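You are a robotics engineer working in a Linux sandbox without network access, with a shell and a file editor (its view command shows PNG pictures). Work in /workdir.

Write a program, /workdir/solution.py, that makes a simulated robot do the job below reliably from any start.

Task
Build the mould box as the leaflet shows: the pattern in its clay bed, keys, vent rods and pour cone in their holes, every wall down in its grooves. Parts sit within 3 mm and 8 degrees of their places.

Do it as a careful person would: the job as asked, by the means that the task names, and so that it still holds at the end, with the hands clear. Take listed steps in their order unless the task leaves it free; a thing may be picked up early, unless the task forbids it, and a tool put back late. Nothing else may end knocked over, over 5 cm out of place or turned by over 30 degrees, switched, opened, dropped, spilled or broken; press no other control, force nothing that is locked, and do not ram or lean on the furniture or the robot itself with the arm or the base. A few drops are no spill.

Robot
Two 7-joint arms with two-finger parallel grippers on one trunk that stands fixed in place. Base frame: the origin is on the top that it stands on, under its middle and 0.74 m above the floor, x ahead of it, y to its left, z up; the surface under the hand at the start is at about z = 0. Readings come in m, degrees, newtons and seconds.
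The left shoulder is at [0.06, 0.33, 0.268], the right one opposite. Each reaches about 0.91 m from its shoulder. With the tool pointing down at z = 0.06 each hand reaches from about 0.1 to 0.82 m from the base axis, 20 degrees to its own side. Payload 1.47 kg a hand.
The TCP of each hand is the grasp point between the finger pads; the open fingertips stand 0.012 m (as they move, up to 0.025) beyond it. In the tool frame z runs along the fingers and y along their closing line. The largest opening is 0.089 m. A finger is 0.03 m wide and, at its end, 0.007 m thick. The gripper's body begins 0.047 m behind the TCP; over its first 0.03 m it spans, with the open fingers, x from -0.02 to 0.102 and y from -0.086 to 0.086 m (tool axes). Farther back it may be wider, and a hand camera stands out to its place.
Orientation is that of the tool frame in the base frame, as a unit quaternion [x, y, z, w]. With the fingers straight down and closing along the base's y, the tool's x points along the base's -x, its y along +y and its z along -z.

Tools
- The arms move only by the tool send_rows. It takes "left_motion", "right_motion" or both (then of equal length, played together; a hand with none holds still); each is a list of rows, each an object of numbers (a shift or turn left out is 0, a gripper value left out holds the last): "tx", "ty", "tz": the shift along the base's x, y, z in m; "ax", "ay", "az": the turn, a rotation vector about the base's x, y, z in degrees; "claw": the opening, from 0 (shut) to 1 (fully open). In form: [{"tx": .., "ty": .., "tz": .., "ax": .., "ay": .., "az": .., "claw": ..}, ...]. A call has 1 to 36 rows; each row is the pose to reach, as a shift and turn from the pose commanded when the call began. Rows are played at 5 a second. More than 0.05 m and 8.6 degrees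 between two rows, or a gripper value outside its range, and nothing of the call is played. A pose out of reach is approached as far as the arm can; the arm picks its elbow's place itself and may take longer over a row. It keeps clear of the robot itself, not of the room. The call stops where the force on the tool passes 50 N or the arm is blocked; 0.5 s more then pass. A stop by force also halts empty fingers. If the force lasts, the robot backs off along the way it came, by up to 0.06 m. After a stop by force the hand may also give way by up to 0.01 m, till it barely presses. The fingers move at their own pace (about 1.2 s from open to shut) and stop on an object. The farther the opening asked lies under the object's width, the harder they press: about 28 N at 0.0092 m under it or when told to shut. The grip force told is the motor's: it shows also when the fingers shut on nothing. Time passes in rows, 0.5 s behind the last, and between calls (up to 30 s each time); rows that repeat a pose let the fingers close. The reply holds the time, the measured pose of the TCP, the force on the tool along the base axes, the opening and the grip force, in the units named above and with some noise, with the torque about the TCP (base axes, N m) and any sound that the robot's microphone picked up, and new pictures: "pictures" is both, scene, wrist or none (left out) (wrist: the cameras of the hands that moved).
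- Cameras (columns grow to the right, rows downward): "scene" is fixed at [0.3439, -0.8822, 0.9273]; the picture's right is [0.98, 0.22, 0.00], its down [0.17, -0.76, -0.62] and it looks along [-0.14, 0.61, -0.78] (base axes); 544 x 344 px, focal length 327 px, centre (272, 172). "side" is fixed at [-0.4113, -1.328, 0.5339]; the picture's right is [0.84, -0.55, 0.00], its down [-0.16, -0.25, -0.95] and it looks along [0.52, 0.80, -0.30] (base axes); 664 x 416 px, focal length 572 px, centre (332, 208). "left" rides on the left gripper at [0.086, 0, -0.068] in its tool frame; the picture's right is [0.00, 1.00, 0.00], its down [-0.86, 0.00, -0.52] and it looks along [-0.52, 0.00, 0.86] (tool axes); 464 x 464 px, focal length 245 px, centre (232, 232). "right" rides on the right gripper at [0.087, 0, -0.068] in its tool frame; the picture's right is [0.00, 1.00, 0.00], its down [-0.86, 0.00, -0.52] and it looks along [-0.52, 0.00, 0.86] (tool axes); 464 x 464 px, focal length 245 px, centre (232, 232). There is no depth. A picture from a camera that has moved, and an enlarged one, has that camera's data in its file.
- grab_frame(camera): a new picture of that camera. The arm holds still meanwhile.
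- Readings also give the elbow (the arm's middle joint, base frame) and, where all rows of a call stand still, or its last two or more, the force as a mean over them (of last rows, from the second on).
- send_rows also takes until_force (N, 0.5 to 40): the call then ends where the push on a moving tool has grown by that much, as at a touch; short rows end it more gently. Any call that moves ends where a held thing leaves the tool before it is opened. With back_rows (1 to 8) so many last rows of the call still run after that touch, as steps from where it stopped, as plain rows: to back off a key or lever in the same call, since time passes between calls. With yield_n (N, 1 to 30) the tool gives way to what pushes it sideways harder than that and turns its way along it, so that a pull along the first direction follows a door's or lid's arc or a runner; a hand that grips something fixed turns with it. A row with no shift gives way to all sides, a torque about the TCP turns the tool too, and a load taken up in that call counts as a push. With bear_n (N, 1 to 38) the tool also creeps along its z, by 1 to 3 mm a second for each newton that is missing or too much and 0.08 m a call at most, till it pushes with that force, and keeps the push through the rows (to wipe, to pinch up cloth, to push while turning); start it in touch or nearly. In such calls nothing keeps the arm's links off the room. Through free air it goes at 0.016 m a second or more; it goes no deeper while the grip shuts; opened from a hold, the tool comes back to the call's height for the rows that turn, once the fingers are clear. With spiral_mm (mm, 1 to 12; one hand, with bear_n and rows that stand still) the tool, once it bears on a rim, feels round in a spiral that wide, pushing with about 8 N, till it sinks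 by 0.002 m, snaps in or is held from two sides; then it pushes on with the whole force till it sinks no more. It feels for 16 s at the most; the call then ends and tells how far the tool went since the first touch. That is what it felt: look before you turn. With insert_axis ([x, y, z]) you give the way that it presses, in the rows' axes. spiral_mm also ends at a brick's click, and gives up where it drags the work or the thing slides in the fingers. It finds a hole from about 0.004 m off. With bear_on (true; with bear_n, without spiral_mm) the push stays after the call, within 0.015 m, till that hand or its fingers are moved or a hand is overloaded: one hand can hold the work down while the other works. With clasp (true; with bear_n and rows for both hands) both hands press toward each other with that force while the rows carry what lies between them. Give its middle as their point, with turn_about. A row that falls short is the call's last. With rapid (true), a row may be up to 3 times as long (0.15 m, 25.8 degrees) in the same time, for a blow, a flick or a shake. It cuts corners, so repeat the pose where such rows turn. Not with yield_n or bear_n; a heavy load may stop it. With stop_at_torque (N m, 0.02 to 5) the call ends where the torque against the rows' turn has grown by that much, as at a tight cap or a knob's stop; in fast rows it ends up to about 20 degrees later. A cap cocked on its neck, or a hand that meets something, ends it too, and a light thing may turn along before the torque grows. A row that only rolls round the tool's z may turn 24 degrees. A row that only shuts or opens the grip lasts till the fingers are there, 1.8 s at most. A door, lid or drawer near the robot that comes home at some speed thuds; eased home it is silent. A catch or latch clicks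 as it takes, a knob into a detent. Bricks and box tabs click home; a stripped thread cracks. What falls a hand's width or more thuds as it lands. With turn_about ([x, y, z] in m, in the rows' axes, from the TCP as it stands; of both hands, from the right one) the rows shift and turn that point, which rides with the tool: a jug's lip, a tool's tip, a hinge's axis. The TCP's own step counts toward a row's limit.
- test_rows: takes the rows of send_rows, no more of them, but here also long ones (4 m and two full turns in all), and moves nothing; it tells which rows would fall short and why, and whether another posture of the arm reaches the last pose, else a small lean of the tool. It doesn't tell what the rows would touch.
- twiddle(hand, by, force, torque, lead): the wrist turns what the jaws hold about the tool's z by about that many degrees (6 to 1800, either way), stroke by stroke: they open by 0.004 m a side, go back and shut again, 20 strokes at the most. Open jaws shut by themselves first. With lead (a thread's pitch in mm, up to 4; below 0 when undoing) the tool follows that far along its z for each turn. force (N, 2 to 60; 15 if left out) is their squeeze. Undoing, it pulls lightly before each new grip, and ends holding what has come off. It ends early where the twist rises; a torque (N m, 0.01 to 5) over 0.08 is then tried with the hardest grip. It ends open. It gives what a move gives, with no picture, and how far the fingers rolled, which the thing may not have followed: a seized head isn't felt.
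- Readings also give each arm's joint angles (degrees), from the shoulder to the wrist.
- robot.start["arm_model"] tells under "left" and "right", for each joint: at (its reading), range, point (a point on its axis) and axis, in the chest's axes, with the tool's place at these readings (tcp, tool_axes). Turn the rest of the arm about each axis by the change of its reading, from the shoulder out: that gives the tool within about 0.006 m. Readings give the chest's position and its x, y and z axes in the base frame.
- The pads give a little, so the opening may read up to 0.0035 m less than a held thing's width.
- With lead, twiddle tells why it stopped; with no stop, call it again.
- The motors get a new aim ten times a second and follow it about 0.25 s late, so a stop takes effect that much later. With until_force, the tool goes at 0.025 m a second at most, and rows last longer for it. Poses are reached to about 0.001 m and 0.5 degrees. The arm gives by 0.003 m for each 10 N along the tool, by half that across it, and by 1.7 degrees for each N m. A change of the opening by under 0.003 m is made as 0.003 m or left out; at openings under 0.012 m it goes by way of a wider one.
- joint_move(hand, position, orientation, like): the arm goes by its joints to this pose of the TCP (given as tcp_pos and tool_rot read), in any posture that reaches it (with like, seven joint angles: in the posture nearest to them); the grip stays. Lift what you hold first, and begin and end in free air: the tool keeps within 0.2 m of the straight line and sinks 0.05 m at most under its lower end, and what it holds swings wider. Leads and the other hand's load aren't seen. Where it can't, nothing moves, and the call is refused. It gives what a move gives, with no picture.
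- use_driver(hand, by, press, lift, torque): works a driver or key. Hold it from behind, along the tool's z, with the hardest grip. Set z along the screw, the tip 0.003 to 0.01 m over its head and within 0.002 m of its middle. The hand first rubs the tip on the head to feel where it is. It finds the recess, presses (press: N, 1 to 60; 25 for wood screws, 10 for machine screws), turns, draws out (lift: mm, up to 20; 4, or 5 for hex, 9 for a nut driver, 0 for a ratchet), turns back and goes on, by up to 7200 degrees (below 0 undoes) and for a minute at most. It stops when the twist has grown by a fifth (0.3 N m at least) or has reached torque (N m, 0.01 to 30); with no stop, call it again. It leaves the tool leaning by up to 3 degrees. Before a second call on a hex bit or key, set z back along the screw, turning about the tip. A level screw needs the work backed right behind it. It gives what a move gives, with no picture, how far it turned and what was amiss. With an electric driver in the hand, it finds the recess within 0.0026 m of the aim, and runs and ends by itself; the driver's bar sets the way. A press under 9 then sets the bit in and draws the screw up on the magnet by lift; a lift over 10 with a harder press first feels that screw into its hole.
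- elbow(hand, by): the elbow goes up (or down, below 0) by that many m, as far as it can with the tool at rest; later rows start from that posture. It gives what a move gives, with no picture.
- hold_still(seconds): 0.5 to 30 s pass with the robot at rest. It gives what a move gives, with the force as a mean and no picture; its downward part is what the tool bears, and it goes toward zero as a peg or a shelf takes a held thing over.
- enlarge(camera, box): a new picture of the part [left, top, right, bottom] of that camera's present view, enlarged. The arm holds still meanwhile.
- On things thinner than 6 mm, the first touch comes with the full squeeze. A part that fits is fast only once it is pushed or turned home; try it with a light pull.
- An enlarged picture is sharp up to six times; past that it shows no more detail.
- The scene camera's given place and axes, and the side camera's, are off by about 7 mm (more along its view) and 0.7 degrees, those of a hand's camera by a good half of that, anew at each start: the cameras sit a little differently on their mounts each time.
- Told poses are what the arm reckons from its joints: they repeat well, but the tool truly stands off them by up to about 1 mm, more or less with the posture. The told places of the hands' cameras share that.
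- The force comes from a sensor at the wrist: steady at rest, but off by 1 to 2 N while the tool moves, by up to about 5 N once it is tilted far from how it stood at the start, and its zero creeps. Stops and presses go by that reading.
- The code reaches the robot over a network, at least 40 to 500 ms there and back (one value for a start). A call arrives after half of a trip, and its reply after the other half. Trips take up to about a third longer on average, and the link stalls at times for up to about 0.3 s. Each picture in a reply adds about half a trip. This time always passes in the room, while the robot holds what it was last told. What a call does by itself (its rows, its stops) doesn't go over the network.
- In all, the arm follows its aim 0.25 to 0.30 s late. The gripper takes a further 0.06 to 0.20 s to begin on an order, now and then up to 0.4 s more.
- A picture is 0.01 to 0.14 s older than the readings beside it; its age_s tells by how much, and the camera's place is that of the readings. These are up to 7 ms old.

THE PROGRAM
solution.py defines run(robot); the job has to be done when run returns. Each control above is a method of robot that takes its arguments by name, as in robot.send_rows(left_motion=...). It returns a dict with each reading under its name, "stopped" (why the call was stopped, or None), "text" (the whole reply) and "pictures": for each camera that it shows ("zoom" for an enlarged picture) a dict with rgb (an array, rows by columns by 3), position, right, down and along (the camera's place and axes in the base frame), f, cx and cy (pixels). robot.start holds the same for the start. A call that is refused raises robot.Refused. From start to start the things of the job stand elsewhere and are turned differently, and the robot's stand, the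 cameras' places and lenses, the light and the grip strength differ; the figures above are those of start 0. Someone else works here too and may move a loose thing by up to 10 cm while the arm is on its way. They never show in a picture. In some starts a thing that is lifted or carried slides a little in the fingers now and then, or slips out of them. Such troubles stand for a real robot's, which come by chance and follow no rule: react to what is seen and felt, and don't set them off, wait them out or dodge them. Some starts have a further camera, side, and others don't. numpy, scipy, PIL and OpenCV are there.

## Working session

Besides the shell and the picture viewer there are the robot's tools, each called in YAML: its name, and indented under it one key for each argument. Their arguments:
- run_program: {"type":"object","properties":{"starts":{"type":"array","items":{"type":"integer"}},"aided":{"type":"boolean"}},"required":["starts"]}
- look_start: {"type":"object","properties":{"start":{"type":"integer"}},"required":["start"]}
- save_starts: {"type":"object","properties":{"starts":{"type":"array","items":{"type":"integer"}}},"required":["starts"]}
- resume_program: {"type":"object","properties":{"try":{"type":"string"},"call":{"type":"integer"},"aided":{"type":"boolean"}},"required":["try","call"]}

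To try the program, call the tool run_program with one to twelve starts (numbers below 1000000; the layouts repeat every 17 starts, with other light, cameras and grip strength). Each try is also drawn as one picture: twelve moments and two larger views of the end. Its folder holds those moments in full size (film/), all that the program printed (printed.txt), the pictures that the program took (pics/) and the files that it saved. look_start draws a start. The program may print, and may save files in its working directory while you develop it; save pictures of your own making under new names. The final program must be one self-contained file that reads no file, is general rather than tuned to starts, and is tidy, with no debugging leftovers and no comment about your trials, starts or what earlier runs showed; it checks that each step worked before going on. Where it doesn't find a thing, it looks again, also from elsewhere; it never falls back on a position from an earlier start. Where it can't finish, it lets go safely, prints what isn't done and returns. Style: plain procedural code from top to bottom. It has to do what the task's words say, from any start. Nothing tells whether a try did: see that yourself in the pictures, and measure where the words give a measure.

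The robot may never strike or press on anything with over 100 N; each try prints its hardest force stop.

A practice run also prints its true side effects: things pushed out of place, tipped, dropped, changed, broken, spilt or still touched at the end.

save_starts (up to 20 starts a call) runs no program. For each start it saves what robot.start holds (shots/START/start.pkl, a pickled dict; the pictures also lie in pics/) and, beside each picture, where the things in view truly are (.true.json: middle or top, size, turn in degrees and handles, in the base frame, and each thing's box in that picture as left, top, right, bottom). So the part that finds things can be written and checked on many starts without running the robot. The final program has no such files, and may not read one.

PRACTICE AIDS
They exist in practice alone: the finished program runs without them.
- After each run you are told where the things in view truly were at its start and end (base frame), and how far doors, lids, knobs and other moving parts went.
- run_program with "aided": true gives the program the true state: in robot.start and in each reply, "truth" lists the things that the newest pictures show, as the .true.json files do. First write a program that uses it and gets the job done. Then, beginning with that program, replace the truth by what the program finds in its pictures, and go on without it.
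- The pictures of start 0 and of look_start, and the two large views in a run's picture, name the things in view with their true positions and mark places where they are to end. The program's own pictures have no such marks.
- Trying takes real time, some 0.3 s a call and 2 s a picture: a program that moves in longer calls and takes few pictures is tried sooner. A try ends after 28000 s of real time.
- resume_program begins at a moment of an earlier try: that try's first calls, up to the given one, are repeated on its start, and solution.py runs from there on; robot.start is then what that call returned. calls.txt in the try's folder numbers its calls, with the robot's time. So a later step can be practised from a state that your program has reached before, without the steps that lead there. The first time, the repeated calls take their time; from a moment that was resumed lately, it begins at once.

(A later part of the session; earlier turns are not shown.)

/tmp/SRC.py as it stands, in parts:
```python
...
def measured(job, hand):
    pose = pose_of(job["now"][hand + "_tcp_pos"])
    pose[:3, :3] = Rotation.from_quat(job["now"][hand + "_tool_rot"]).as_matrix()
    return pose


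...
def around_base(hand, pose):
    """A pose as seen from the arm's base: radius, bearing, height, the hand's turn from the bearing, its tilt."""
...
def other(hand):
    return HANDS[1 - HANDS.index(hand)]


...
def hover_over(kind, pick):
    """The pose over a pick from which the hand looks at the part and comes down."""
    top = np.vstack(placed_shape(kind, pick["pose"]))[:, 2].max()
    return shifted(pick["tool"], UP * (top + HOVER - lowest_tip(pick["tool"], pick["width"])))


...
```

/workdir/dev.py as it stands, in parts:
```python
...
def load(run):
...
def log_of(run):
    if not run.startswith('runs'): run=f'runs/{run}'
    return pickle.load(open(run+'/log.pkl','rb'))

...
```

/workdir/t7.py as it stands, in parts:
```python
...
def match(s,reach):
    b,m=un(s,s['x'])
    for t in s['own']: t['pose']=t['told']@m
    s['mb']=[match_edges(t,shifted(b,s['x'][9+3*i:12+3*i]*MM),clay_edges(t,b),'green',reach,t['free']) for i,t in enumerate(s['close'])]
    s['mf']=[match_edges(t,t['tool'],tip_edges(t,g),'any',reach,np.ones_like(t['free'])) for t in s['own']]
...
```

run_program:
  starts: [53,57,59,61,63,64,65,66,67,68]
  aided: true

```text
start 53: the program ran to its end; ended at 1324 s after 759 calls; force stops 0; side effects: none; picture: runs/019_start53/film.png
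truly, at the start (base frame, m): moulding board middle [0.228, -0.142, 0.026], turned -3.0 degrees; small bottle pattern middle [0.341, -0.458, 0.028], turned -166.0 degrees; mould key middle [0.297, -0.586, 0.015], turned -93.0 degrees; mould key middle [0.257, -0.31, 0.015], turned 176.0 degrees; mould key middle [0.43, -0.187, 0.015], turned -180.0 degrees; mould key middle [0.346, -0.318, 0.015], turned 71.0 degrees; vent rod middle [0.212, -0.387, 0.036], turned -78.0 degrees; vent rod middle [0.222, -0.431, 0.036], turned -78.0 degrees; pour cone middle [0.038, -0.436, 0.029], turned -87.0 degrees; corner post middle [0.087, 0.056, 0.044], turned -134.0 degrees; corner post middle [0.397, -0.134, 0.044], turned -98.0 degrees; corner post middle [0.407, 0.017, 0.044], turned -50.0 degrees; corner post middle [0.42, 0.244, 0.044], turned 5.0 degrees; short box wall middle [0.203, 0.142, 0.042], turned -111.0 degrees; short box wall middle [0.239, 0.128, 0.042], turned -111.0 degrees; long box wall middle [0.274, 0.115, 0.042], turned -111.0 degrees
truly, at the end (base frame, m): moulding board middle [0.228, -0.142, 0.026], turned -3.0 degrees; small bottle pattern middle [0.227, -0.142, 0.051], turned 87.0 degrees; mould key middle [0.186, -0.179, 0.055], turned 38.0 degrees; mould key middle [0.271, -0.108, 0.055], turned -98.0 degrees; mould key middle [0.266, -0.18, 0.055], turned -33.0 degrees; mould key middle [0.191, -0.1, 0.055], turned 157.0 degrees; vent rod middle [0.153, -0.155, 0.068], turned -51.0 degrees; vent rod middle [0.155, -0.119, 0.068], turned -66.0 degrees; pour cone middle [0.303, -0.146, 0.069], turned 54.0 degrees; corner post middle [0.132, -0.074, 0.054], turned -93.0 degrees; corner post middle [0.332, -0.085, 0.054], turned 177.0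 degrees; corner post middle [0.325, -0.209, 0.054], turned 87.0 degrees; corner post middle [0.125, -0.198, 0.054], turned -4.0 degrees; short box wall middle [0.203, 0.142, 0.042], turned -111.0 degrees; short box wall middle [0.239, 0.128, 0.042], turned -111.0 degrees; long box wall middle [0.274, 0.115, 0.042], turned -111.0 degrees
pattern: dropped (dev); looking again
cone: dropped (dev); looking again
post: dropped (dev); looking again
check: a post does not sit right; looking again
check: a post does not sit right; looking again
check: a post does not sit right; looking again
Not in place: 2 x short wall, 2 x long wall
calls 759 t 1324 cpu 139 {'trouble': 6, 'study pattern': 1, 'spiral post': 1, 'proud': 3}

start 57: the program ran to its end; ended at 1433 s after 759 calls; force stops 0; side effects: none; picture: runs/019_start57/film.png
truly, at the start (base frame, m): moulding board middle [0.333, -0.038, 0.026], turned -101.0 degrees; small bottle pattern middle [0.401, -0.303, 0.028], turned 160.0 degrees; mould key middle [0.551, -0.335, 0.015], turned 139.0 degrees; mould key middle [0.467, -0.471, 0.015], turned -49.0 degrees; mould key middle [0.319, -0.495, 0.015], turned -131.0 degrees; mould key middle [0.117, -0.416, 0.015], turned -68.0 degrees; vent rod middle [0.299, -0.244, 0.036], turned -99.0 degrees; vent rod middle [0.292, -0.288, 0.036], turned -99.0 degrees; pour cone middle [0.521, -0.08, 0.029], turned -157.0 degrees; corner post middle [0.413, 0.291, 0.044], turned -5.0 degrees; corner post middle [0.644, 0.278, 0.044], turned -49.0 degrees; corner post middle [0.418, 0.223, 0.044], turned -53.0 degrees; corner post middle [0.441, 0.168, 0.044], turned 62.0 degrees; short box wall middle [0.154, 0.22, 0.042], turned -72.0 degrees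; short box wall middle [0.191, 0.231, 0.042], turned -72.0 degrees; long box wall middle [0.227, 0.243, 0.042], turned -72.0 degrees
truly, at the end (base frame, m): moulding board middle [0.333, -0.038, 0.026], turned -101.0 degrees; small bottle pattern middle [0.548, -0.159, 0.02], turned -18.0 degrees; mould key middle [0.38, -0.006, 0.055], turned -172.0 degrees; mould key middle [0.29, -0.071, 0.055], turned 15.0 degrees; mould key middle [0.301, 0.008, 0.055], turned 120.0 degrees; mould key middle [0.361, -0.084, 0.055], turned 26.0 degrees; vent rod middle [0.365, 0.032, 0.068], turned -62.0 degrees; vent rod middle [0.329, 0.039, 0.068], turned -63.0 degrees; pour cone middle [0.319, -0.111, 0.069], turned -166.0 degrees; corner post middle [0.413, 0.291, 0.044], turned -5.0 degrees; corner post middle [0.644, 0.278, 0.044], turned -49.0 degrees; corner post middle [0.418, 0.223, 0.044], turned -53.0 degrees; corner post middle [0.461, 0.12, 0.013], turned 62.0 degrees; short box wall middle [0.154, 0.22, 0.042], turned -72.0 degrees; short box wall middle [0.191, 0.231, 0.042], turned -72.0 degrees; long box wall middle [0.227, 0.243, 0.042], turned -72.0 degrees
pattern: dropped (dev); looking again
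pattern: the left arm fell short; looking again
pattern: the left arm fell short; looking again
pattern: the left arm fell short; looking again
cone: dropped (dev); looking again
post: dropped (dev); looking again
post: the right arm fell short; looking again
ABORTED (dev)
calls 759 t 1432 cpu 188 {'trouble': 7, 'study pattern': 3, 'study key': 2, 'down': 2, 'study post': 2}

start 59: the program ran to its end; ended at 1810 s after 976 calls; force stops 0; side effects: none; picture: runs/019_start59/film.png
truly, at the start (base frame, m): moulding board middle [0.343, 0.071, 0.026], turned -79.0 degrees; small bottle pattern middle [0.497, -0.205, 0.028], turned -179.0 degrees; mould key middle [0.237, -0.21, 0.015], turned 81.0 degrees; mould key middle [0.109, -0.189, 0.015], turned -104.0 degrees; mould key middle [0.214, -0.099, 0.015], turned 173.0 degrees; mould key middle [0.198, -0.192, 0.015], turned -127.0 degrees; vent rod middle [0.362, -0.154, 0.036], turned -92.0 degrees; vent rod middle [0.361, -0.199, 0.036], turned -92.0 degrees; pour cone middle [0.239, -0.413, 0.029], turned 57.0 degrees; corner post middle [0.389, 0.47, 0.044], turned 153.0 degrees; corner post middle [0.508, 0.083, 0.044], turned -98.0 degrees; corner post middle [0.659, 0.333, 0.044], turned 17.0 degrees; corner post middle [0.487, 0.264, 0.044], turned -89.0 degrees; short box wall middle [0.186, 0.312, 0.042], turned -67.0 degrees; short box wall middle [0.221, 0.327, 0.042], turned -67.0 degrees; long box wall middle [0.255, 0.342, 0.042], turned -67.0 degrees
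truly, at the end (base frame, m): moulding board middle [0.343, 0.071, 0.026], turned -79.0 degrees; small bottle pattern middle [0.474, 0.485, 0.019], turned 111.0 degrees; mould key middle [0.316, 0.026, 0.055], turned 122.0 degrees; mould key middle [0.297, 0.104, 0.055], turned -124.0 degrees; mould key middle [0.386, 0.039, 0.055], turned 170.0 degrees; mould key middle [0.375, 0.119, 0.055], turned -116.0 degrees; vent rod middle [0.347, 0.149, 0.068], turned -67.0 degrees; vent rod middle [0.311, 0.142, 0.068], turned -66.0 degrees; pour cone middle [0.358, -0.001, 0.069], turned 4.0 degrees; corner post middle [0.386, 0.182, 0.054], turned -169.0 degrees; corner post middle [0.423, -0.014, 0.054], turned 101.0 degrees; corner post middle [0.301, -0.039, 0.054], turned 11.0 degrees; corner post middle [0.264, 0.158, 0.054], turned -79.0 degrees; short box wall middle [0.186, 0.312, 0.042], turned -67.0 degrees; short box wall middle [0.221, 0.327, 0.042], turned -67.0 degrees; long box wall middle [0.255, 0.342, 0.042], turned -67.0 degrees
pattern: dropped (dev); looking again
cone: dropped (dev); looking again
post: dropped (dev); looking again
Not in place: 1 x pattern, 2 x short wall, 2 x long wall
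calls 976 t 1809 cpu 154 {'trouble': 3, 'study pattern': 14, 'down': 15, 'study post': 1}

start 61: the program ran to its end; ended at 1416 s after 840 calls; force stops 0; side effects: none; picture: runs/019_start61/film.png
truly, at the start (base frame, m): moulding board middle [0.358, -0.219, 0.026], turned 92.0 degrees; small bottle pattern middle [0.489, -0.442, 0.028], turned -165.0 degrees; mould key middle [0.233, -0.347, 0.015], turned 28.0 degrees; mould key middle [0.426, -0.447, 0.015], turned 178.0 degrees; mould key middle [0.401, -0.511, 0.015], turned 95.0 degrees; mould key middle [0.491, -0.271, 0.015], turned -92.0 degrees; vent rod middle [0.341, -0.407, 0.036], turned -95.0 degrees; vent rod middle [0.337, -0.452, 0.036], turned -95.0 degrees; pour cone middle [0.197, -0.162, 0.029], turned 77.0 degrees; corner post middle [0.465, 0.198, 0.044], turned -97.0 degrees; corner post middle [0.293, -0.012, 0.044], turned 168.0 degrees; corner post middle [0.505, -0.194, 0.044], turned -172.0 degrees; corner post middle [0.564, 0.179, 0.044], turned -173.0 degrees; short box wall middle [0.39, 0.043, 0.042], turned -83.0 degrees; short box wall middle [0.427, 0.048, 0.042], turned -83.0 degrees; long box wall middle [0.465, 0.052, 0.042], turned -83.0 degrees
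truly, at the end (base frame, m): moulding board middle [0.358, -0.219, 0.026], turned 92.0 degrees; small bottle pattern middle [0.358, -0.22, 0.051], turned 2.0 degrees; mould key middle [0.321, -0.179, 0.055], turned 60.0 degrees; mould key middle [0.399, -0.257, 0.055], turned -180.0 degrees; mould key middle [0.32, -0.26, 0.055], turned 140.0 degrees; mould key middle [0.392, -0.178, 0.055], turned -120.0 degrees; vent rod middle [0.343, -0.294, 0.068], turned -148.0 degrees; vent rod middle [0.379, -0.293, 0.068], turned -34.0 degrees; pour cone middle [0.355, -0.144, 0.069], turned 65.0 degrees; corner post middle [0.465, 0.198, 0.044], turned -97.0 degrees; corner post middle [0.424, -0.316, 0.054], turned 92.0 degrees; corner post middle [0.417, -0.117, 0.054], turned -88.0 degrees; corner post middle [0.564, 0.179, 0.044], turned -173.0 degrees; short box wall middle [0.39, 0.043, 0.042], turned -83.0 degrees; short box wall middle [0.427, 0.048, 0.042], turned -83.0 degrees; long box wall middle [0.465, 0.052, 0.042], turned -83.0 degrees
pattern: dropped (dev); looking again
key: the fingers missed the key; looking again
rod: dropped (dev); looking again
post: dropped (dev); looking again
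post: the right arm fell short; looking again
post: the right arm fell short; looking again
post: the right arm fell short; looking again
ABORTED (dev)
calls 840 t 1415 cpu 177 {'trouble': 7, 'study pattern': 2, 'down': 4, 'study key': 1, 'study rod': 2, 'study post': 1}

start 63: the program ran to its end; ended at 1467 s after 1001 calls; force stops 0; side effects: none; picture: runs/019_start63/film.png
truly, at the start (base frame, m): moulding board middle [0.191, -0.117, 0.026], turned -71.0 degrees; small bottle pattern middle [0.498, -0.422, 0.028], turned 168.0 degrees; mould key middle [0.221, -0.551, 0.015], turned -42.0 degrees; mould key middle [0.499, -0.234, 0.015], turned 15.0 degrees; mould key middle [0.289, -0.542, 0.015], turned 110.0 degrees; mould key middle [0.152, -0.493, 0.015], turned -133.0 degrees; vent rod middle [0.335, -0.358, 0.036], turned -92.0 degrees; vent rod middle [0.333, -0.403, 0.036], turned -92.0 degrees; pour cone middle [0.117, -0.403, 0.029], turned -157.0 degrees; corner post middle [0.412, -0.344, 0.044], turned -118.0 degrees; corner post middle [0.442, -0.107, 0.044], turned -4.0 degrees; corner post middle [0.42, -0.027, 0.044], turned 6.0 degrees; corner post middle [0.588, 0.189, 0.044], turned -161.0 degrees; short box wall middle [0.296, 0.139, 0.042], turned -95.0 degrees; short box wall middle [0.334, 0.135, 0.042], turned -95.0 degrees; long box wall middle [0.372, 0.132, 0.042], turned -95.0 degrees
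truly, at the end (base frame, m): moulding board middle [0.191, -0.117, 0.026], turned -71.0 degrees; small bottle pattern middle [0.191, -0.116, 0.051], turned -160.0 degrees; mould key middle [0.216, -0.066, 0.055], turned 37.0 degrees; mould key middle [0.238, -0.143, 0.055], turned 53.0 degrees; mould key middle [0.14, -0.092, 0.055], turned -141.0 degrees; mould key middle [0.17, -0.167, 0.055], turned -10.0 degrees; vent rod middle [0.385, -0.134, 0.003], turned 1.0 degrees; vent rod middle [0.333, -0.403, 0.036], turned -92.0 degrees; pour cone middle [0.215, -0.187, 0.069], turned -78.0 degrees; corner post middle [0.412, -0.344, 0.044], turned -118.0 degrees; corner post middle [0.442, -0.107, 0.044], turned -4.0 degrees; corner post middle [0.34, -0.04, 0.013], turned 38.0 degrees; corner post middle [0.588, 0.189, 0.044], turned -161.0 degrees; short box wall middle [0.296, 0.139, 0.042], turned -95.0 degrees; short box wall middle [0.334, 0.135, 0.042], turned -95.0 degrees; long box wall middle [0.372, 0.132, 0.042], turned -95.0 degrees
key: dropped (dev); looking again
rod: dropped (dev); looking again
rod: the fingers missed the rod; looking again
rod: the right arm was stopped in row 16 (right hand): the held thing left the tool; the commanded pose is now the measured one; looking again
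cone: the right arm was stopped in row 18 (right hand): the arm was blocked (arm near the robot's body); the commanded pose is now the measured one; looking again
post: dropped (dev); looking again
ABORTED (dev)
calls 1001 t 1465 cpu 184 {'study key': 7, 'trouble': 6, 'down': 7, 'study rod': 3, 'study post': 4}

start 64: the program ran to its end; ended at 1357 s after 893 calls; force stops 0; side effects: none; picture: runs/019_start64/film.png
truly, at the start (base frame, m): moulding board middle [0.244, -0.148, 0.026], turned -89.0 degrees; small bottle pattern middle [0.382, -0.43, 0.028], turned -164.0 degrees; mould key middle [0.106, -0.194, 0.015], turned 120.0 degrees; mould key middle [0.371, -0.167, 0.015], turned -8.0 degrees; mould key middle [0.412, -0.281, 0.015], turned 64.0 degrees; mould key middle [0.138, -0.5, 0.015], turned -23.0 degrees; vent rod middle [0.255, -0.338, 0.036], turned -92.0 degrees; vent rod middle [0.254, -0.383, 0.036], turned -92.0 degrees; pour cone middle [0.038, -0.438, 0.029], turned 113.0 degrees; corner post middle [0.411, 0.018, 0.044], turned 170.0 degrees; corner post middle [0.018, 0.088, 0.044], turned 127.0 degrees; corner post middle [0.307, 0.244, 0.044], turned 53.0 degrees; corner post middle [0.523, 0.259, 0.044], turned -131.0 degrees; short box wall middle [0.209, 0.109, 0.042], turned -94.0 degrees; short box wall middle [0.247, 0.106, 0.042], turned -94.0 degrees; long box wall middle [0.285, 0.103, 0.042], turned -94.0 degrees
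truly, at the end (base frame, m): moulding board middle [0.244, -0.148, 0.026], turned -89.0 degrees; small bottle pattern middle [0.244, -0.147, 0.051], turned 1.0 degrees; mould key middle [0.209, -0.189, 0.055], turned 92.0 degrees; mould key middle [0.281, -0.188, 0.055], turned -37.0 degrees; mould key middle [0.283, -0.108, 0.055], turned 20.0 degrees; mould key middle [0.203, -0.11, 0.055], turned 38.0 degrees; vent rod middle [0.26, -0.073, 0.068], turned -121.0 degrees; vent rod middle [0.225, -0.074, 0.068], turned -45.0 degrees; pour cone middle [0.246, -0.223, 0.069], turned -93.0 degrees; corner post middle [0.304, -0.047, 0.054], turned -179.0 degrees; corner post middle [0.185, -0.25, 0.054], turned 2.0 degrees; corner post middle [0.309, -0.247, 0.054], turned 91.0 degrees; corner post middle [0.18, -0.05, 0.054], turned -89.0 degrees; short box wall middle [0.209, 0.109, 0.042], turned -94.0 degrees; short box wall middle [0.247, 0.106, 0.042], turned -94.0 degrees; long box wall middle [0.285, 0.103, 0.042], turned -94.0 degrees
pattern: dropped (dev); looking again
cone: dropped (dev); looking again
post: dropped (dev); looking again
Not in place: 2 x short wall, 2 x long wall
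calls 893 t 1357 cpu 149 {'trouble': 3, 'study pattern': 1, 'study post': 2, 'down': 3, 'spiral post': 1}

start 65: the program ran to its end; ended at 1132 s after 794 calls; force stops 0; side effects: none; picture: runs/019_start65/film.png
truly, at the start (base frame, m): moulding board middle [0.235, -0.018, 0.026], turned -92.0 degrees; small bottle pattern middle [0.416, -0.347, 0.028], turned 162.0 degrees; mould key middle [0.312, -0.434, 0.015], turned -104.0 degrees; mould key middle [0.317, -0.378, 0.015], turned -145.0 degrees; mould key middle [0.425, -0.047, 0.015], turned 176.0 degrees; mould key middle [0.464, -0.451, 0.015], turned 31.0 degrees; vent rod middle [0.259, -0.234, 0.036], turned -93.0 degrees; vent rod middle [0.257, -0.279, 0.036], turned -93.0 degrees; pour cone middle [0.495, -0.221, 0.029], turned -76.0 degrees; corner post middle [0.45, 0.241, 0.044], turned 15.0 degrees; corner post middle [0.498, 0.351, 0.044], turned 22.0 degrees; corner post middle [0.402, 0.071, 0.044], turned -135.0 degrees; corner post middle [0.491, 0.138, 0.044], turned -97.0 degrees; short box wall middle [0.19, 0.247, 0.042], turned -87.0 degrees; short box wall middle [0.228, 0.249, 0.042], turned -87.0 degrees; long box wall middle [0.266, 0.251, 0.042], turned -87.0 degrees
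truly, at the end (base frame, m): moulding board middle [0.235, -0.018, 0.026], turned -92.0 degrees; small bottle pattern middle [0.235, -0.017, 0.051], turned -2.0 degrees; mould key middle [0.277, 0.021, 0.055], turned -74.0 degrees; mould key middle [0.198, -0.056, 0.055], turned -132.0 degrees; mould key middle [0.27, -0.058, 0.055], turned -141.0 degrees; mould key middle [0.196, 0.024, 0.055], turned 44.0 degrees; vent rod middle [0.255, 0.056, 0.068], turned 148.0 degrees; vent rod middle [0.22, 0.058, 0.068], turned -79.0 degrees; pour cone middle [0.494, 0.098, 0.011], turned -100.0 degrees; corner post middle [0.45, 0.241, 0.044], turned 15.0 degrees; corner post middle [0.498, 0.351, 0.044], turned 22.0 degrees; corner post middle [0.402, 0.071, 0.044], turned -135.0 degrees; corner post middle [0.491, 0.139, 0.044], turned -97.0 degrees; short box wall middle [0.19, 0.247, 0.042], turned -87.0 degrees; short box wall middle [0.228, 0.249, 0.042], turned -87.0 degrees; long box wall middle [0.266, 0.251, 0.042], turned -87.0 degrees
key: dropped (dev); looking again
rod: dropped (dev); looking again
rod: the left arm was stopped in row 3 (left hand): the held thing left the tool; the commanded pose is now the measured one; looking again
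cone: the right arm was stopped in row 11 (right hand): the held thing left the tool; the commanded pose is now the measured one; looking again
cone: the right arm was stopped in row 11 (right hand): the held thing left the tool; the commanded pose is now the measured one; looking again
cone: the fingers met something beside the cone; looking again
cone: the right arm fell short; looking again
ABORTED (dev)
calls 794 t 1132 cpu 157 {'trouble': 7, 'study key': 4, 'down': 3, 'study rod': 2, 'study cone': 3}

start 66: the program ran to its end; ended at 1067 s after 670 calls; force stops 0; side effects: none; picture: runs/019_start66/film.png
truly, at the start (base frame, m): moulding board middle [0.326, -0.037, 0.026], turned 99.0 degrees; small bottle pattern middle [0.447, -0.283, 0.028], turned -173.0 degrees; mould key middle [0.136, -0.262, 0.015], turned 11.0 degrees; mould key middle [0.481, -0.039, 0.015], turned 2.0 degrees; mould key middle [0.518, -0.088, 0.015], turned -80.0 degrees; mould key middle [0.513, -0.33, 0.015], turned 48.0 degrees; vent rod middle [0.372, -0.275, 0.036], turned -96.0 degrees; vent rod middle [0.367, -0.32, 0.036], turned -96.0 degrees; pour cone middle [0.195, -0.231, 0.029], turned -60.0 degrees; corner post middle [0.468, 0.03, 0.044], turned -33.0 degrees; corner post middle [0.484, 0.245, 0.044], turned -115.0 degrees; corner post middle [0.272, 0.166, 0.044], turned -165.0 degrees; corner post middle [0.426, 0.138, 0.044], turned 1.0 degrees; short box wall middle [0.273, 0.271, 0.042], turned -95.0 degrees; short box wall middle [0.311, 0.268, 0.042], turned -95.0 degrees; long box wall middle [0.349, 0.264, 0.042], turned -95.0 degrees
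truly, at the end (base frame, m): moulding board middle [0.326, -0.037, 0.026], turned 99.0 degrees; small bottle pattern middle [0.428, -0.194, 0.02], turned -55.0 degrees; mould key middle [0.292, -0.083, 0.055], turned -99.0 degrees; mould key middle [0.355, 0.008, 0.055], turned -4.0 degrees; mould key middle [0.371, -0.07, 0.055], turned -57.0 degrees; mould key middle [0.285, -0.003, 0.055], turned 102.0 degrees; vent rod middle [0.32, -0.113, 0.068], turned -71.0 degrees; vent rod middle [0.355, -0.109, 0.068], turned -59.0 degrees; pour cone middle [0.202, -0.178, 0.011], turned -46.0 degrees; corner post middle [0.468, 0.03, 0.044], turned -33.0 degrees; corner post middle [0.484, 0.245, 0.044], turned -115.0 degrees; corner post middle [0.272, 0.166, 0.044], turned -165.0 degrees; corner post middle [0.426, 0.138, 0.044], turned 1.0 degrees; short box wall middle [0.273, 0.271, 0.042], turned -95.0 degrees; short box wall middle [0.311, 0.268, 0.042], turned -95.0 degrees; long box wall middle [0.349, 0.264, 0.042], turned -95.0 degrees
pattern: dropped (dev); looking again
pattern: the left arm fell short; looking again
pattern: the left arm fell short; looking again
pattern: the left arm fell short; looking again
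key: the right arm fell short; looking again
key: the right arm fell short; looking again
cone: dropped (dev); looking again
ABORTED (dev)
calls 670 t 1067 cpu 182 {'trouble': 7, 'study pattern': 3, 'down': 2, 'spiral key': 1}

start 67: the program ran to its end; ended at 1051 s after 713 calls; force stops 0; side effects: none; picture: runs/019_start67/film.png
truly, at the start (base frame, m): moulding board middle [0.37, -0.011, 0.026], turned -10.0 degrees; small bottle pattern middle [0.406, -0.304, 0.028], turned 167.0 degrees; mould key middle [0.415, -0.158, 0.015], turned -98.0 degrees; mould key middle [0.507, -0.186, 0.015], turned 44.0 degrees; mould key middle [0.155, -0.036, 0.015], turned -167.0 degrees; mould key middle [0.368, -0.178, 0.015], turned -52.0 degrees; vent rod middle [0.283, -0.275, 0.036], turned -84.0 degrees; vent rod middle [0.287, -0.32, 0.036], turned -84.0 degrees; pour cone middle [0.216, -0.21, 0.029], turned -27.0 degrees; corner post middle [0.159, -0.082, 0.044], turned -119.0 degrees; corner post middle [0.522, 0.382, 0.044], turned 13.0 degrees; corner post middle [0.5, 0.3, 0.044], turned 9.0 degrees; corner post middle [0.48, 0.152, 0.044], turned -130.0 degrees; short box wall middle [0.252, 0.264, 0.042], turned -101.0 degrees; short box wall middle [0.289, 0.257, 0.042], turned -101.0 degrees; long box wall middle [0.326, 0.25, 0.042], turned -101.0 degrees
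truly, at the end (base frame, m): moulding board middle [0.37, -0.011, 0.026], turned -10.0 degrees; small bottle pattern middle [0.368, -0.011, 0.051], turned -99.0 degrees; mould key middle [0.415, 0.018, 0.055], turned -9.0 degrees; mould key middle [0.337, 0.035, 0.055], turned 65.0 degrees; mould key middle [0.323, -0.043, 0.055], turned -177.0 degrees; mould key middle [0.403, -0.053, 0.055], turned -1.0 degrees; vent rod middle [0.293, -0.017, 0.068], turned 9.0 degrees; vent rod middle [0.298, 0.019, 0.068], turned -25.0 degrees; pour cone middle [0.443, -0.024, 0.069], turned -27.0 degrees; corner post middle [0.261, -0.056, 0.054], turned -9.0 degrees; corner post middle [0.458, -0.089, 0.054], turned 80.0 degrees; corner post middle [0.281, 0.066, 0.054], turned -100.0 degrees; corner post middle [0.478, 0.033, 0.054], turned -100.0 degrees; short box wall middle [0.251, 0.264, 0.042], turned -101.0 degrees; short box wall middle [0.289, 0.257, 0.042], turned -101.0 degrees; long box wall middle [0.326, 0.25, 0.042], turned -101.0 degrees
key: dropped (dev); looking again
rod: the right arm was stopped in row 4 (right hand): the held thing left the tool; the commanded pose is now the measured one; looking again
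cone: dropped (dev); looking again
post: dropped (dev); looking again
post: the right arm fell short; looking again
Not in place: 2 x short wall, 2 x long wall
calls 713 t 1051 cpu 135 {'trouble': 5, 'study key': 1, 'study post': 1, 'down': 1}

start 68: the program ran to its end; ended at 1119 s after 735 calls; force stops 0; side effects: mb post0 is still touched; picture: runs/019_start68/film.png
truly, at the start (base frame, m): moulding board middle [0.277, -0.216, 0.026], turned -41.0 degrees; small bottle pattern middle [0.39, -0.444, 0.028], turned -174.0 degrees; mould key middle [0.452, -0.451, 0.015], turned -174.0 degrees; mould key middle [0.395, -0.601, 0.015], turned -19.0 degrees; mould key middle [0.02, -0.433, 0.015], turned -48.0 degrees; mould key middle [0.168, -0.527, 0.015], turned 87.0 degrees; vent rod middle [0.296, -0.41, 0.036], turned -90.0 degrees; vent rod middle [0.296, -0.455, 0.036], turned -90.0 degrees; pour cone middle [0.132, -0.439, 0.029], turned 47.0 degrees; corner post middle [0.37, 0.265, 0.044], turned 113.0 degrees; corner post middle [0.397, 0.171, 0.044], turned -152.0 degrees; corner post middle [0.461, 0.138, 0.044], turned 91.0 degrees; corner post middle [0.387, 0.077, 0.044], turned 9.0 degrees; short box wall middle [0.113, 0.085, 0.042], turned -113.0 degrees; short box wall middle [0.148, 0.07, 0.042], turned -113.0 degrees; long box wall middle [0.183, 0.055, 0.042], turned -113.0 degrees
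truly, at the end (base frame, m): moulding board middle [0.277, -0.216, 0.026], turned -41.0 degrees; small bottle pattern middle [0.276, -0.215, 0.051], turned -130.0 degrees; mould key middle [0.331, -0.215, 0.055], turned -109.0 degrees; mould key middle [0.273, -0.16, 0.055], turned 83.0 degrees; mould key middle [0.221, -0.221, 0.055], turned 107.0 degrees; mould key middle [0.284, -0.269, 0.055], turned -164.0 degrees; vent rod middle [0.232, -0.154, 0.068], turned -56.0 degrees; vent rod middle [0.209, -0.181, 0.068], turned 19.0 degrees; pour cone middle [0.276, -0.383, 0.025], turned 138.0 degrees; corner post middle [0.161, -0.198, 0.076], turned -41.0 degrees; corner post middle [0.241, -0.104, 0.054], turned -131.0 degrees; corner post middle [0.393, -0.235, 0.054], turned 139.0 degrees; corner post middle [0.313, -0.328, 0.054], turned 139.0 degrees; short box wall middle [0.113, 0.085, 0.042], turned -113.0 degrees; short box wall middle [0.148, 0.07, 0.042], turned -113.0 degrees; long box wall middle [0.183, 0.055, 0.042], turned -113.0 degrees
pattern: dropped (dev); looking again
cone: dropped (dev); looking again
cone: there is no way to grip the cone; looking again
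cone: there is no way to grip the cone; looking again
cone: there is no way to grip the cone; looking again
post: dropped (dev); looking again
post: the right arm fell short; looking again
ABORTED (dev)
calls 735 t 1119 cpu 159 {'trouble': 7, 'study cone': 3, 'study post': 1, 'down': 1}
```

```bash
cd /workdir && cat > lg.sh <<'E'
#!/bin/bash
# usage: lg.sh run from to
grep -v -E "notches|locate|stations|\] board|calibrated|\] wall|\] test|final|\] bed|\] level" runs/$1/dev.txt | awk -v a=$2 -v b=$3 '{if(match($0,/^\[[0-9]+/)) n=substr($0,2,RLENGTH-1)+0; if(n>=a&&n<=b) print}' | grep -v -E "inspect.* q 0\.0" | sed -E "s/ cpu [0-9]+//; s/'(text|kind|short)': //g; s/; the commanded pose is now the measured one//; s/\.0([],])/\1/g; s/, /,/g" | cut -c1-${4:-170}
E
chmod +x lg.sh; ./lg.sh 019_start57 60 330; echo; ./lg.sh 019_start57 660 800; echo ==66;  ./lg.sh 019_start66 140 480 | grep -E "plan|trouble|odd|grip|down"; echo ==61; ./lg.sh 019_start61 600 850 | grep -E "plan|trouble|odd|grip|down"
```

```text
[66 t109] survey 16 filled 0
   odd key [0.106,-0.434,0.007] axis [0.52,0.86,0] true-est [11,18.3,7.6] tilt 0
[68 t136] plan pattern right cost 5.0 [0.35,6.07,0.04,58.12,0] -> [0.41,47.78,0.07,31.57,0]  w 40+12
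[70 t141] check [0.3,-1.5,0] [-0,0,-0.1] q 0.95 true-est [-0.6,0.7,-0] tilt 90
[74 t149] gripped 0.04 28.2 [0.3,0.6,0.4] [-0,-0.2,-0.3]
   !! 77 None ['heard: thud'] [0.4084,-0.2568,0.2204]
   DROPPED pattern 5 14 [ 0.408 -0.257  0.22 ]
[77 t155] trouble {'pattern: dropped (dev)'}
[142 t248] survey 16 filled 0
   odd pattern [0.548,-0.159,0.02] axis [0.31,0.95,-0.02] true-est [-0.1,-0.3,0.4] tilt 91
[155 t297] study pattern ['pattern [0.548,-0.159,0.02] axis [0.31,0.95,-0.02] true-est [-0.5,0.1,0.4] tilt 91']
[156 t297] plan pattern right cost 9.2 [0.51,18.44,0.04,-126.76,1.4] -> [0.41,47.75,0.07,31.46,0]  w 40+6
[158 t303] check [-0.3,0.3,0] [-0,-0,0] q 0.84 true-est [-0.2,-0.2,0.4] tilt 91
[164 t310] plan pattern left cost 11.6 [0.7,-45.73,0.04,-62.58,1.4] -> [0.45,-52.43,0.07,131.64,0]  w 40+6
[166 t320] trouble {'pattern: the left arm fell short'}
[231 t424] survey 16 filled 0
   odd pattern [0.548,-0.158,0.02] axis [0.31,0.95,-0.02] true-est [-0.2,-0.6,0.4] tilt 91
[244 t472] study pattern ['pattern [0.549,-0.159,0.02] axis [0.31,0.95,-0.02] true-est [-0.7,0.1,0.4] tilt 91']
[248 t480] plan pattern left cost 11.6 [0.7,-45.72,0.04,-62.62,1.4] -> [0.45,-52.44,0.07,131.71,0]  w 40+6
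[250 t489] trouble {'pattern: the left arm fell short'}
[315 t591] survey 16 filled 0
   odd pattern [0.548,-0.158,0.02] axis [0.31,0.95,-0.02] true-est [-0.1,-0.9,0.4] tilt 91
   odd key [0.104,-0.438,0.007] axis [0.56,0.83,0] true-est [12.6,21.7,7.6] tilt 0
[328 t637] study pattern ['pattern [0.549,-0.159,0.02] axis [0.32,0.95,-0.02] true-est [-0.6,0.1,0.4] tilt 91']

[711 t1322] survey 9 filled 7
   odd pattern [0.548,-0.158,0.02] axis [0.31,0.95,-0.02] true-est [0.3,-0.5,0.4] tilt 91
   odd post [0.512,-0.01,0.013] axis [-0.97,0.23,0] true-est [0.2,-0.2,0.1] tilt 90
[724 t1359] study post ['post [0.513,-0.01,0.013] axis [-0.97,0.24,0] true-est [-0.9,0.1,0.1] tilt 90']
[727 t1359] plan post right cost 21.4 [0.55,35.24,0.03,-48.87,-0] -> [0.6,48.37,0.03,-76.07,0] RELAY w 26+12
[729 t1367] check [-1.1,-0.1,0] [-0,-0,0.1] q 0.83 true-est [0.3,0.3,0.1] tilt 90
[733 t1374] gripped 0.0261 28.1 [-0.4,0.4,-0.1] [0.1,-0.1,-0.1]
[737 t1380] held [-0.8,-0.1,-0.7] [0,-0,0] q 0.68 true-est [1.4,-0.3,0.9] tilt 90
[739 t1387] down {'post',-0.0005}
[755 t1416] study post ['post [0.46,0.12,0.013] axis [-0.89,0.46,0] true-est [0.7,0.5,0.1] tilt 90']
[757 t1423] plan post right cost 15.4 [0.61,45.38,0.03,107.25,35] -> [0.45,24.58,0.08,35.42,-55] RELAY w 26+12
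[759 t1432] trouble {'post: the right arm fell short'}
==66
   odd pattern [0.427,-0.195,0.02] axis [-0.85,-0.53,-0.02] true-est [0.6,0.5,0.4] tilt 91
[162 t262] plan pattern left cost 9.0 [0.64,-54.14,0.04,86.43,1.4] -> [0.46,-54.72,0.07,-26.56,0]  w 40+6
[164 t270] trouble {'pattern: the left arm fell short'}
   odd pattern [0.427,-0.195,0.02] axis [-0.84,-0.53,-0.02] true-est [0.8,0.7,0.4] tilt 91
[244 t396] plan pattern left cost 8.7 [0.64,-54.12,0.04,86.5,1.4] -> [0.46,-54.73,0.07,-26.57,0]  w 40+6
[246 t404] trouble {'pattern: the left arm fell short'}
   odd pattern [0.427,-0.195,0.02] axis [-0.85,-0.53,-0.02] true-est [1,0.8,0.4] tilt 91
[326 t532] plan pattern left cost 8.9 [0.64,-54.13,0.04,86.43,1.4] -> [0.46,-54.69,0.07,-26.61,0]  w 40+6
[328 t539] trouble {'pattern: the left arm fell short'}
   odd pattern [0.427,-0.195,0.02] axis [-0.85,-0.53,-0.02] true-est [1,1.4,0.4] tilt 91
[394 t617] plan key left cost 0.7 [0.56,-41.32,0.04,-3.68,0] -> [0.44,-47.47,0.08,-3.85,0]  w 15+12
[400 t650] gripped 0.0149 27.7 [0,0.2,-0.4] [0.1,-0,-0]
[412 t662] plan key left cost 1.1 [0.62,-42.53,0.04,-32.47,0] -> [0.51,-52.1,0.08,0.9,0]  w 15+12
[418 t672] gripped 0.0149 28.1 [-0.3,0,-0.2] [-0.1,-0.1,0.3]
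[429 t690] plan key right cost 6.2 [0.11,42.39,0.04,2.61,-35] -> [0.34,46.55,0.08,-22.84,-35]  w 15+12
[435 t701] gripped 0.0149 28.1 [-0,0.4,0.2] [0.1,-0.1,0.1]
[436 t702] trouble {'key: the right arm fell short'}
[442 t711] down {'key',-0.0003}
==61
   odd post [0.516,-0.239,0.013] axis [-0.03,1,0] true-est [0.3,-0.1,0.1] tilt 90
   odd short wall [0.427,0.048,0.046] axis [0.01,0,-1] true-est [-0.3,0,-4.3] tilt 0
[643 t1076] plan post left cost 13.7 [0.7,-49.71,0.03,-38.44,35] -> [0.31,-21.17,0.08,81.17,-55] RELAY w 26+12
[650 t1092] gripped 0.0259 28.2 [-0.4,-0.4,0.3] [0.2,0,0.1]
[656 t1105] down {'post',0.0008}
[660 t1113] plan post right cost 1.0 [0.39,53.84,0.08,23.89,-0] -> [0.31,41.98,0.09,-39.84,-0]  w 26+12
[663 t1118] plan post right cost 0.4 [0.39,53.73,0.08,23.64,-0] -> [0.36,2.19,0.09,-0.05,0]  w 26+12
[669 t1127] gripped 0.0259 27.9 [0.2,-0.2,-0.3] [-0.1,-0.2,-0.2]
[680 t1144] plan post left cost 0.7 [0.31,-24.9,0.08,-5.1,0] -> [0.57,-51.4,0.09,-36.61,0]  w 26+12
[686 t1156] gripped 0.0259 27.6 [0.3,-0.3,0.1] [0.1,-0.1,0.2]
[698 t1178] plan post right cost 1.5 [0.66,52.59,0.08,30.01,-0] -> [0.24,2.23,0.09,-0,0]  w 26+12
[700 t1185] trouble {'post: the right arm fell short'}
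[768 t1292] plan post right cost 1.5 [0.66,52.55,0.08,30.12,0] -> [0.31,41.96,0.09,-39.88,0]  w 26+12
[770 t1301] trouble {'post: the right arm fell short'}
[838 t1408] plan post right cost 1.5 [0.66,52.55,0.08,30.94,0] -> [0.31,41.96,0.09,-39.87,0]  w 26+12
[840 t1415] trouble {'post: the right arm fell short'}
```

```bash
cd /workdir && cat > t20.py <<'E'
from dev import *
np.set_printoptions(linewidth=200,suppress=True,precision=3)
for run in sorted(glob.glob('runs/01[89]*'))+sorted(glob.glob('runs/02*')):
    L=log_of(run)
    for i,l in enumerate(L):
        if l['tag']=='trouble' and ('short' in l['text'].split(':')[1] or 'blocked' in l['text']):
            p=[x for x in L[:i] if x['tag']=='plan'][-1]; h=p['hand']; m=measured(l,h)
            print(run[5:],l['n'],'after',L[i-1]['tag'],h,'at',around_base(h,m),'hover',around_base(h,hover_over(p['kind'],p['pick'])),'put',around_base(h,p['put']['tool']),'\n     j',l['now'][h+'_joint angles'],'elbow',l['now'][h+'_elbow'],'other',np.array(l['now'][other(h)+'_tcp_pos']))
E
python3 t20.py; python3 -c "
import pickle
s=pickle.load(open('/workdir/shots/0/start.pkl','rb')); 
for j in s['arm_model']['left']['joints'] if 'joints' in s['arm_model']['left'] else [s['arm_model']['left']]: print(j)"
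```

```text
018_start51 139 after board right at [  0.166  52.412   0.115 -93.122  -0.255] hover [ 0.67  62.451  0.148 50.891 -0.   ] put [  0.165  52.816   0.092 -93.458   0.   ] 
     j [35.3, -72.6, 23.0, 181.0, 23.4, 71.6, 75.5] elbow [-0.1679, -0.4668, 0.402] other [0.173 0.64  0.36 ]
018_start55 181 after board left at [  0.611 -65.212   0.171  50.152   0.045] hover [  0.239 -25.219   0.138 -66.418   0.   ] put [  0.602 -64.597   0.098  49.755   0.   ] 
     j [61.9, 30.1, 4.2, 85.6, -2.0, 64.2, 51.3] elbow [0.147, 0.1589, 0.4949] other [ 0.174 -0.639  0.36 ]
018_start56 319 after inspect left at [  0.32  -20.755   0.158   5.581   0.242] hover [ 0.21  17.207  0.138 89.87   0.   ] put [  0.32  -20.725   0.098   5.766   0.   ] 
     j [142.7, 42.1, -125.2, 150.4, 38.2, 62.7, -25.7] elbow [-0.0522, 0.191, 0.5063] other [ 0.173 -0.64   0.36 ]
018_start56 385 after survey left at [  0.332 -29.233   0.2   101.667   0.203] hover [ 0.21  17.207  0.138 89.87   0.   ] put [  0.32  -20.725   0.098   5.766   0.   ] 
     j [127.9, 68.8, -119.4, 140.6, 54.0, 90.7, 53.9] elbow [-0.0661, 0.0939, 0.398] other [ 0.173 -0.64   0.359]
018_start58 243 after inspect left at [  0.62  -51.264   0.158 -49.287   0.206] hover [  0.235 -51.574   0.138 -37.335   0.   ] put [  0.62  -51.218   0.098 -49.59    0.   ] 
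     j [83.9, 42.2, -47.0, 81.6, 31.9, 70.2, -67.3] elbow [0.1222, 0.1119, 0.4611] other [ 0.174 -0.64   0.36 ]
018_start58 310 after survey left at [  0.533 -52.844   0.2   104.796  -0.203] hover [  0.235 -51.574   0.138 -37.335   0.   ] put [  0.62  -51.218   0.098 -49.59    0.   ] 
     j [100.1, 20.9, -53.8, 104.5, 18.8, 63.9, 91.8] elbow [0.078, 0.1909, 0.5312] other [ 0.173 -0.64   0.36 ]
019_start57 166 after plan left at [  0.648 -31.272   0.238 -65.946   1.456] hover [  0.695 -45.734   0.101 -62.58    1.4  ] put [  0.451 -52.428   0.073 131.64    0.   ] 
     j [175.3, -66.3, -89.9, 59.3, -68.5, 100.7, -40.2] elbow [0.3321, 0.3, 0.386] other [ 0.173 -0.64   0.361]
019_start57 250 after plan left at [  0.649 -30.986   0.237 -66.071   1.628] hover [  0.696 -45.72    0.101 -62.621   1.4  ] put [  0.451 -52.436   0.073 131.711   0.   ] 
     j [175.3, -64.3, -93.6, 59.0, -64.9, 98.9, -41.3] elbow [0.329, 0.2992, 0.3921] other [ 0.173 -0.641  0.36 ]
019_start57 334 after plan left at [  0.649 -30.971   0.238 -65.923   1.542] hover [  0.696 -45.725   0.101 -62.698   1.4  ] put [  0.451 -52.45    0.073 131.764   0.   ] 
     j [175.4, -64.3, -93.7, 59.0, -65.0, 98.9, -41.1] elbow [0.329, 0.2991, 0.3921] other [ 0.173 -0.64   0.36 ]
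019_start61 700 after plan right at [ 0.618 35.862  0.273 38.129  0.206] hover [ 0.664 52.589  0.148 30.014 -0.   ] put [ 0.24   2.227  0.092 -0.005  0.   ] 
     j [175.3, -57.7, -93.7, 65.5, -59.2, 99.6, -11.5] elbow [0.3128, -0.298, 0.422] other [0.173 0.639 0.36 ]
019_start61 770 after plan right at [ 0.618 35.775  0.275 38.217  0.   ] hover [ 0.665 52.549  0.148 30.119  0.   ] put [  0.313  41.955   0.092 -39.882   0.   ] 
     j [175.8, -57.7, -94.1, 64.5, -58.9, 100.2, -12.0] elbow [0.3132, -0.2961, 0.422] other [0.173 0.64  0.359]
019_start63 652 after plan right at [  0.119 -52.214   0.144 -22.778 -34.996] hover [  0.095 -52.242   0.122 -22.758 -35.   ] put [  0.214  42.794   0.097  21.509 -35.   ] 
     j [2.1, -74.3, -64.5, 159.9, -30.9, 101.8, 60.6] elbow [-0.2139, -0.3879, 0.369] other [0.173 0.64  0.36 ]
019_start66 164 after plan left at [  0.605 -40.001   0.272  66.347   1.201] hover [  0.641 -54.143   0.101  86.435   1.4  ] put [  0.463 -54.721   0.068 -26.555   0.   ] 
     j [175.2, -58.7, -89.3, 71.7, -61.4, 99.7, 95.9] elbow [0.3139, 0.299, 0.4212] other [ 0.173 -0.639  0.36 ]
019_start66 246 after plan left at [  0.604 -39.651   0.272  65.889   1.279] hover [  0.641 -54.117   0.101  86.495   1.4  ] put [  0.463 -54.728   0.068 -26.565   0.   ] 
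     j [174.9, -57.5, -90.8, 71.8, -59.9, 99.0, 95.1] elbow [0.3109, 0.2999, 0.425] other [ 0.174 -0.64   0.36 ]
019_start66 328 after plan left at [  0.605 -39.812   0.272  66.186   1.504] hover [  0.641 -54.126   0.101  86.432   1.4  ] put [  0.463 -54.693   0.068 -26.609   0.   ] 
     j [175.4, -58.5, -89.6, 71.3, -61.5, 99.9, 95.7] elbow [0.313, 0.298, 0.421] other [ 0.173 -0.64   0.36 ]
019_start66 436 after gripped right at [  0.106  42.285   0.052   2.833 -34.905] hover [  0.105  42.389   0.094   2.611 -35.   ] put [  0.344  46.549   0.081 -22.838 -35.   ] 
     j [101.4, -39.8, -68.9, 168.5, -34.6, 74.1, 28.9] elbow [0.142, -0.4901, 0.5049] other [0.174 0.641 0.36 ]
019_start66 520 after gripped right at [  0.101  41.676   0.045  18.284 -19.974] hover [  0.101  41.774   0.093  18.226 -20.   ] put [  0.338  46.784   0.082   6.869 -20.   ] 
     j [85.5, -60.5, -57.6, 180.9, -49.1, 78.2, 23.3] elbow [0.0851, -0.574, 0.4371] other [0.173 0.64  0.36 ]
019_start67 578 after gripped right at [ 0.343 53.685  0.152 27.23   0.523] hover [  0.267  68.155   0.148 -96.985   0.   ] put [ 0.34  53.831  0.092 26.639 -0.   ] 
     j [156.9, 58.2, -112.1, 145.0, 54.7, 75.1, -70.8] elbow [-0.1401, -0.1918, 0.439] other [0.172 0.64  0.36 ]
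{'at': [24.69, 9.95, 16.99, 97.03, -3.0, 73.46, -137.7], 'range': [[-175.0, 175.0], [-116.0, 118.0], [-175.0, 175.0], [-3.0, 181.0], [-175.0, 175.0], [-95.0, 178.0], [-175.0, 175.0]], 'point': [[0.06, 0.33, 0.0], [0.06, 0.33, 0.0], [0.106, 0.3089, 0.2886], [0.1445, 0.2743, 0.28], [0.4064, 0.0415, 0.2567], [0.4064, 0.0415, 0.2567], [0.4626, -0.0096, 0.1597]], 'axis': [[0.0, 0.0, -1.0], [0.4177, 0.9086, 0.0], [-0.1569, 0.0721, -0.985], [0.6609, 0.7488, -0.0505], [-0.7092, 0.6451, 0.2845], [0.6728, 0.7398, -0.0003], [0.0, 0.0004, 1.0]], 'slides': [False, False, False, False, False, False, False], 'tcp': [0.4626, -0.0097, 0.0099], 'tool_axes': [[-1.0, -0.0002, 0.0], [-0.0002, 1.0, -0.0004], [0.0, -0.0004, -1.0]]}
```

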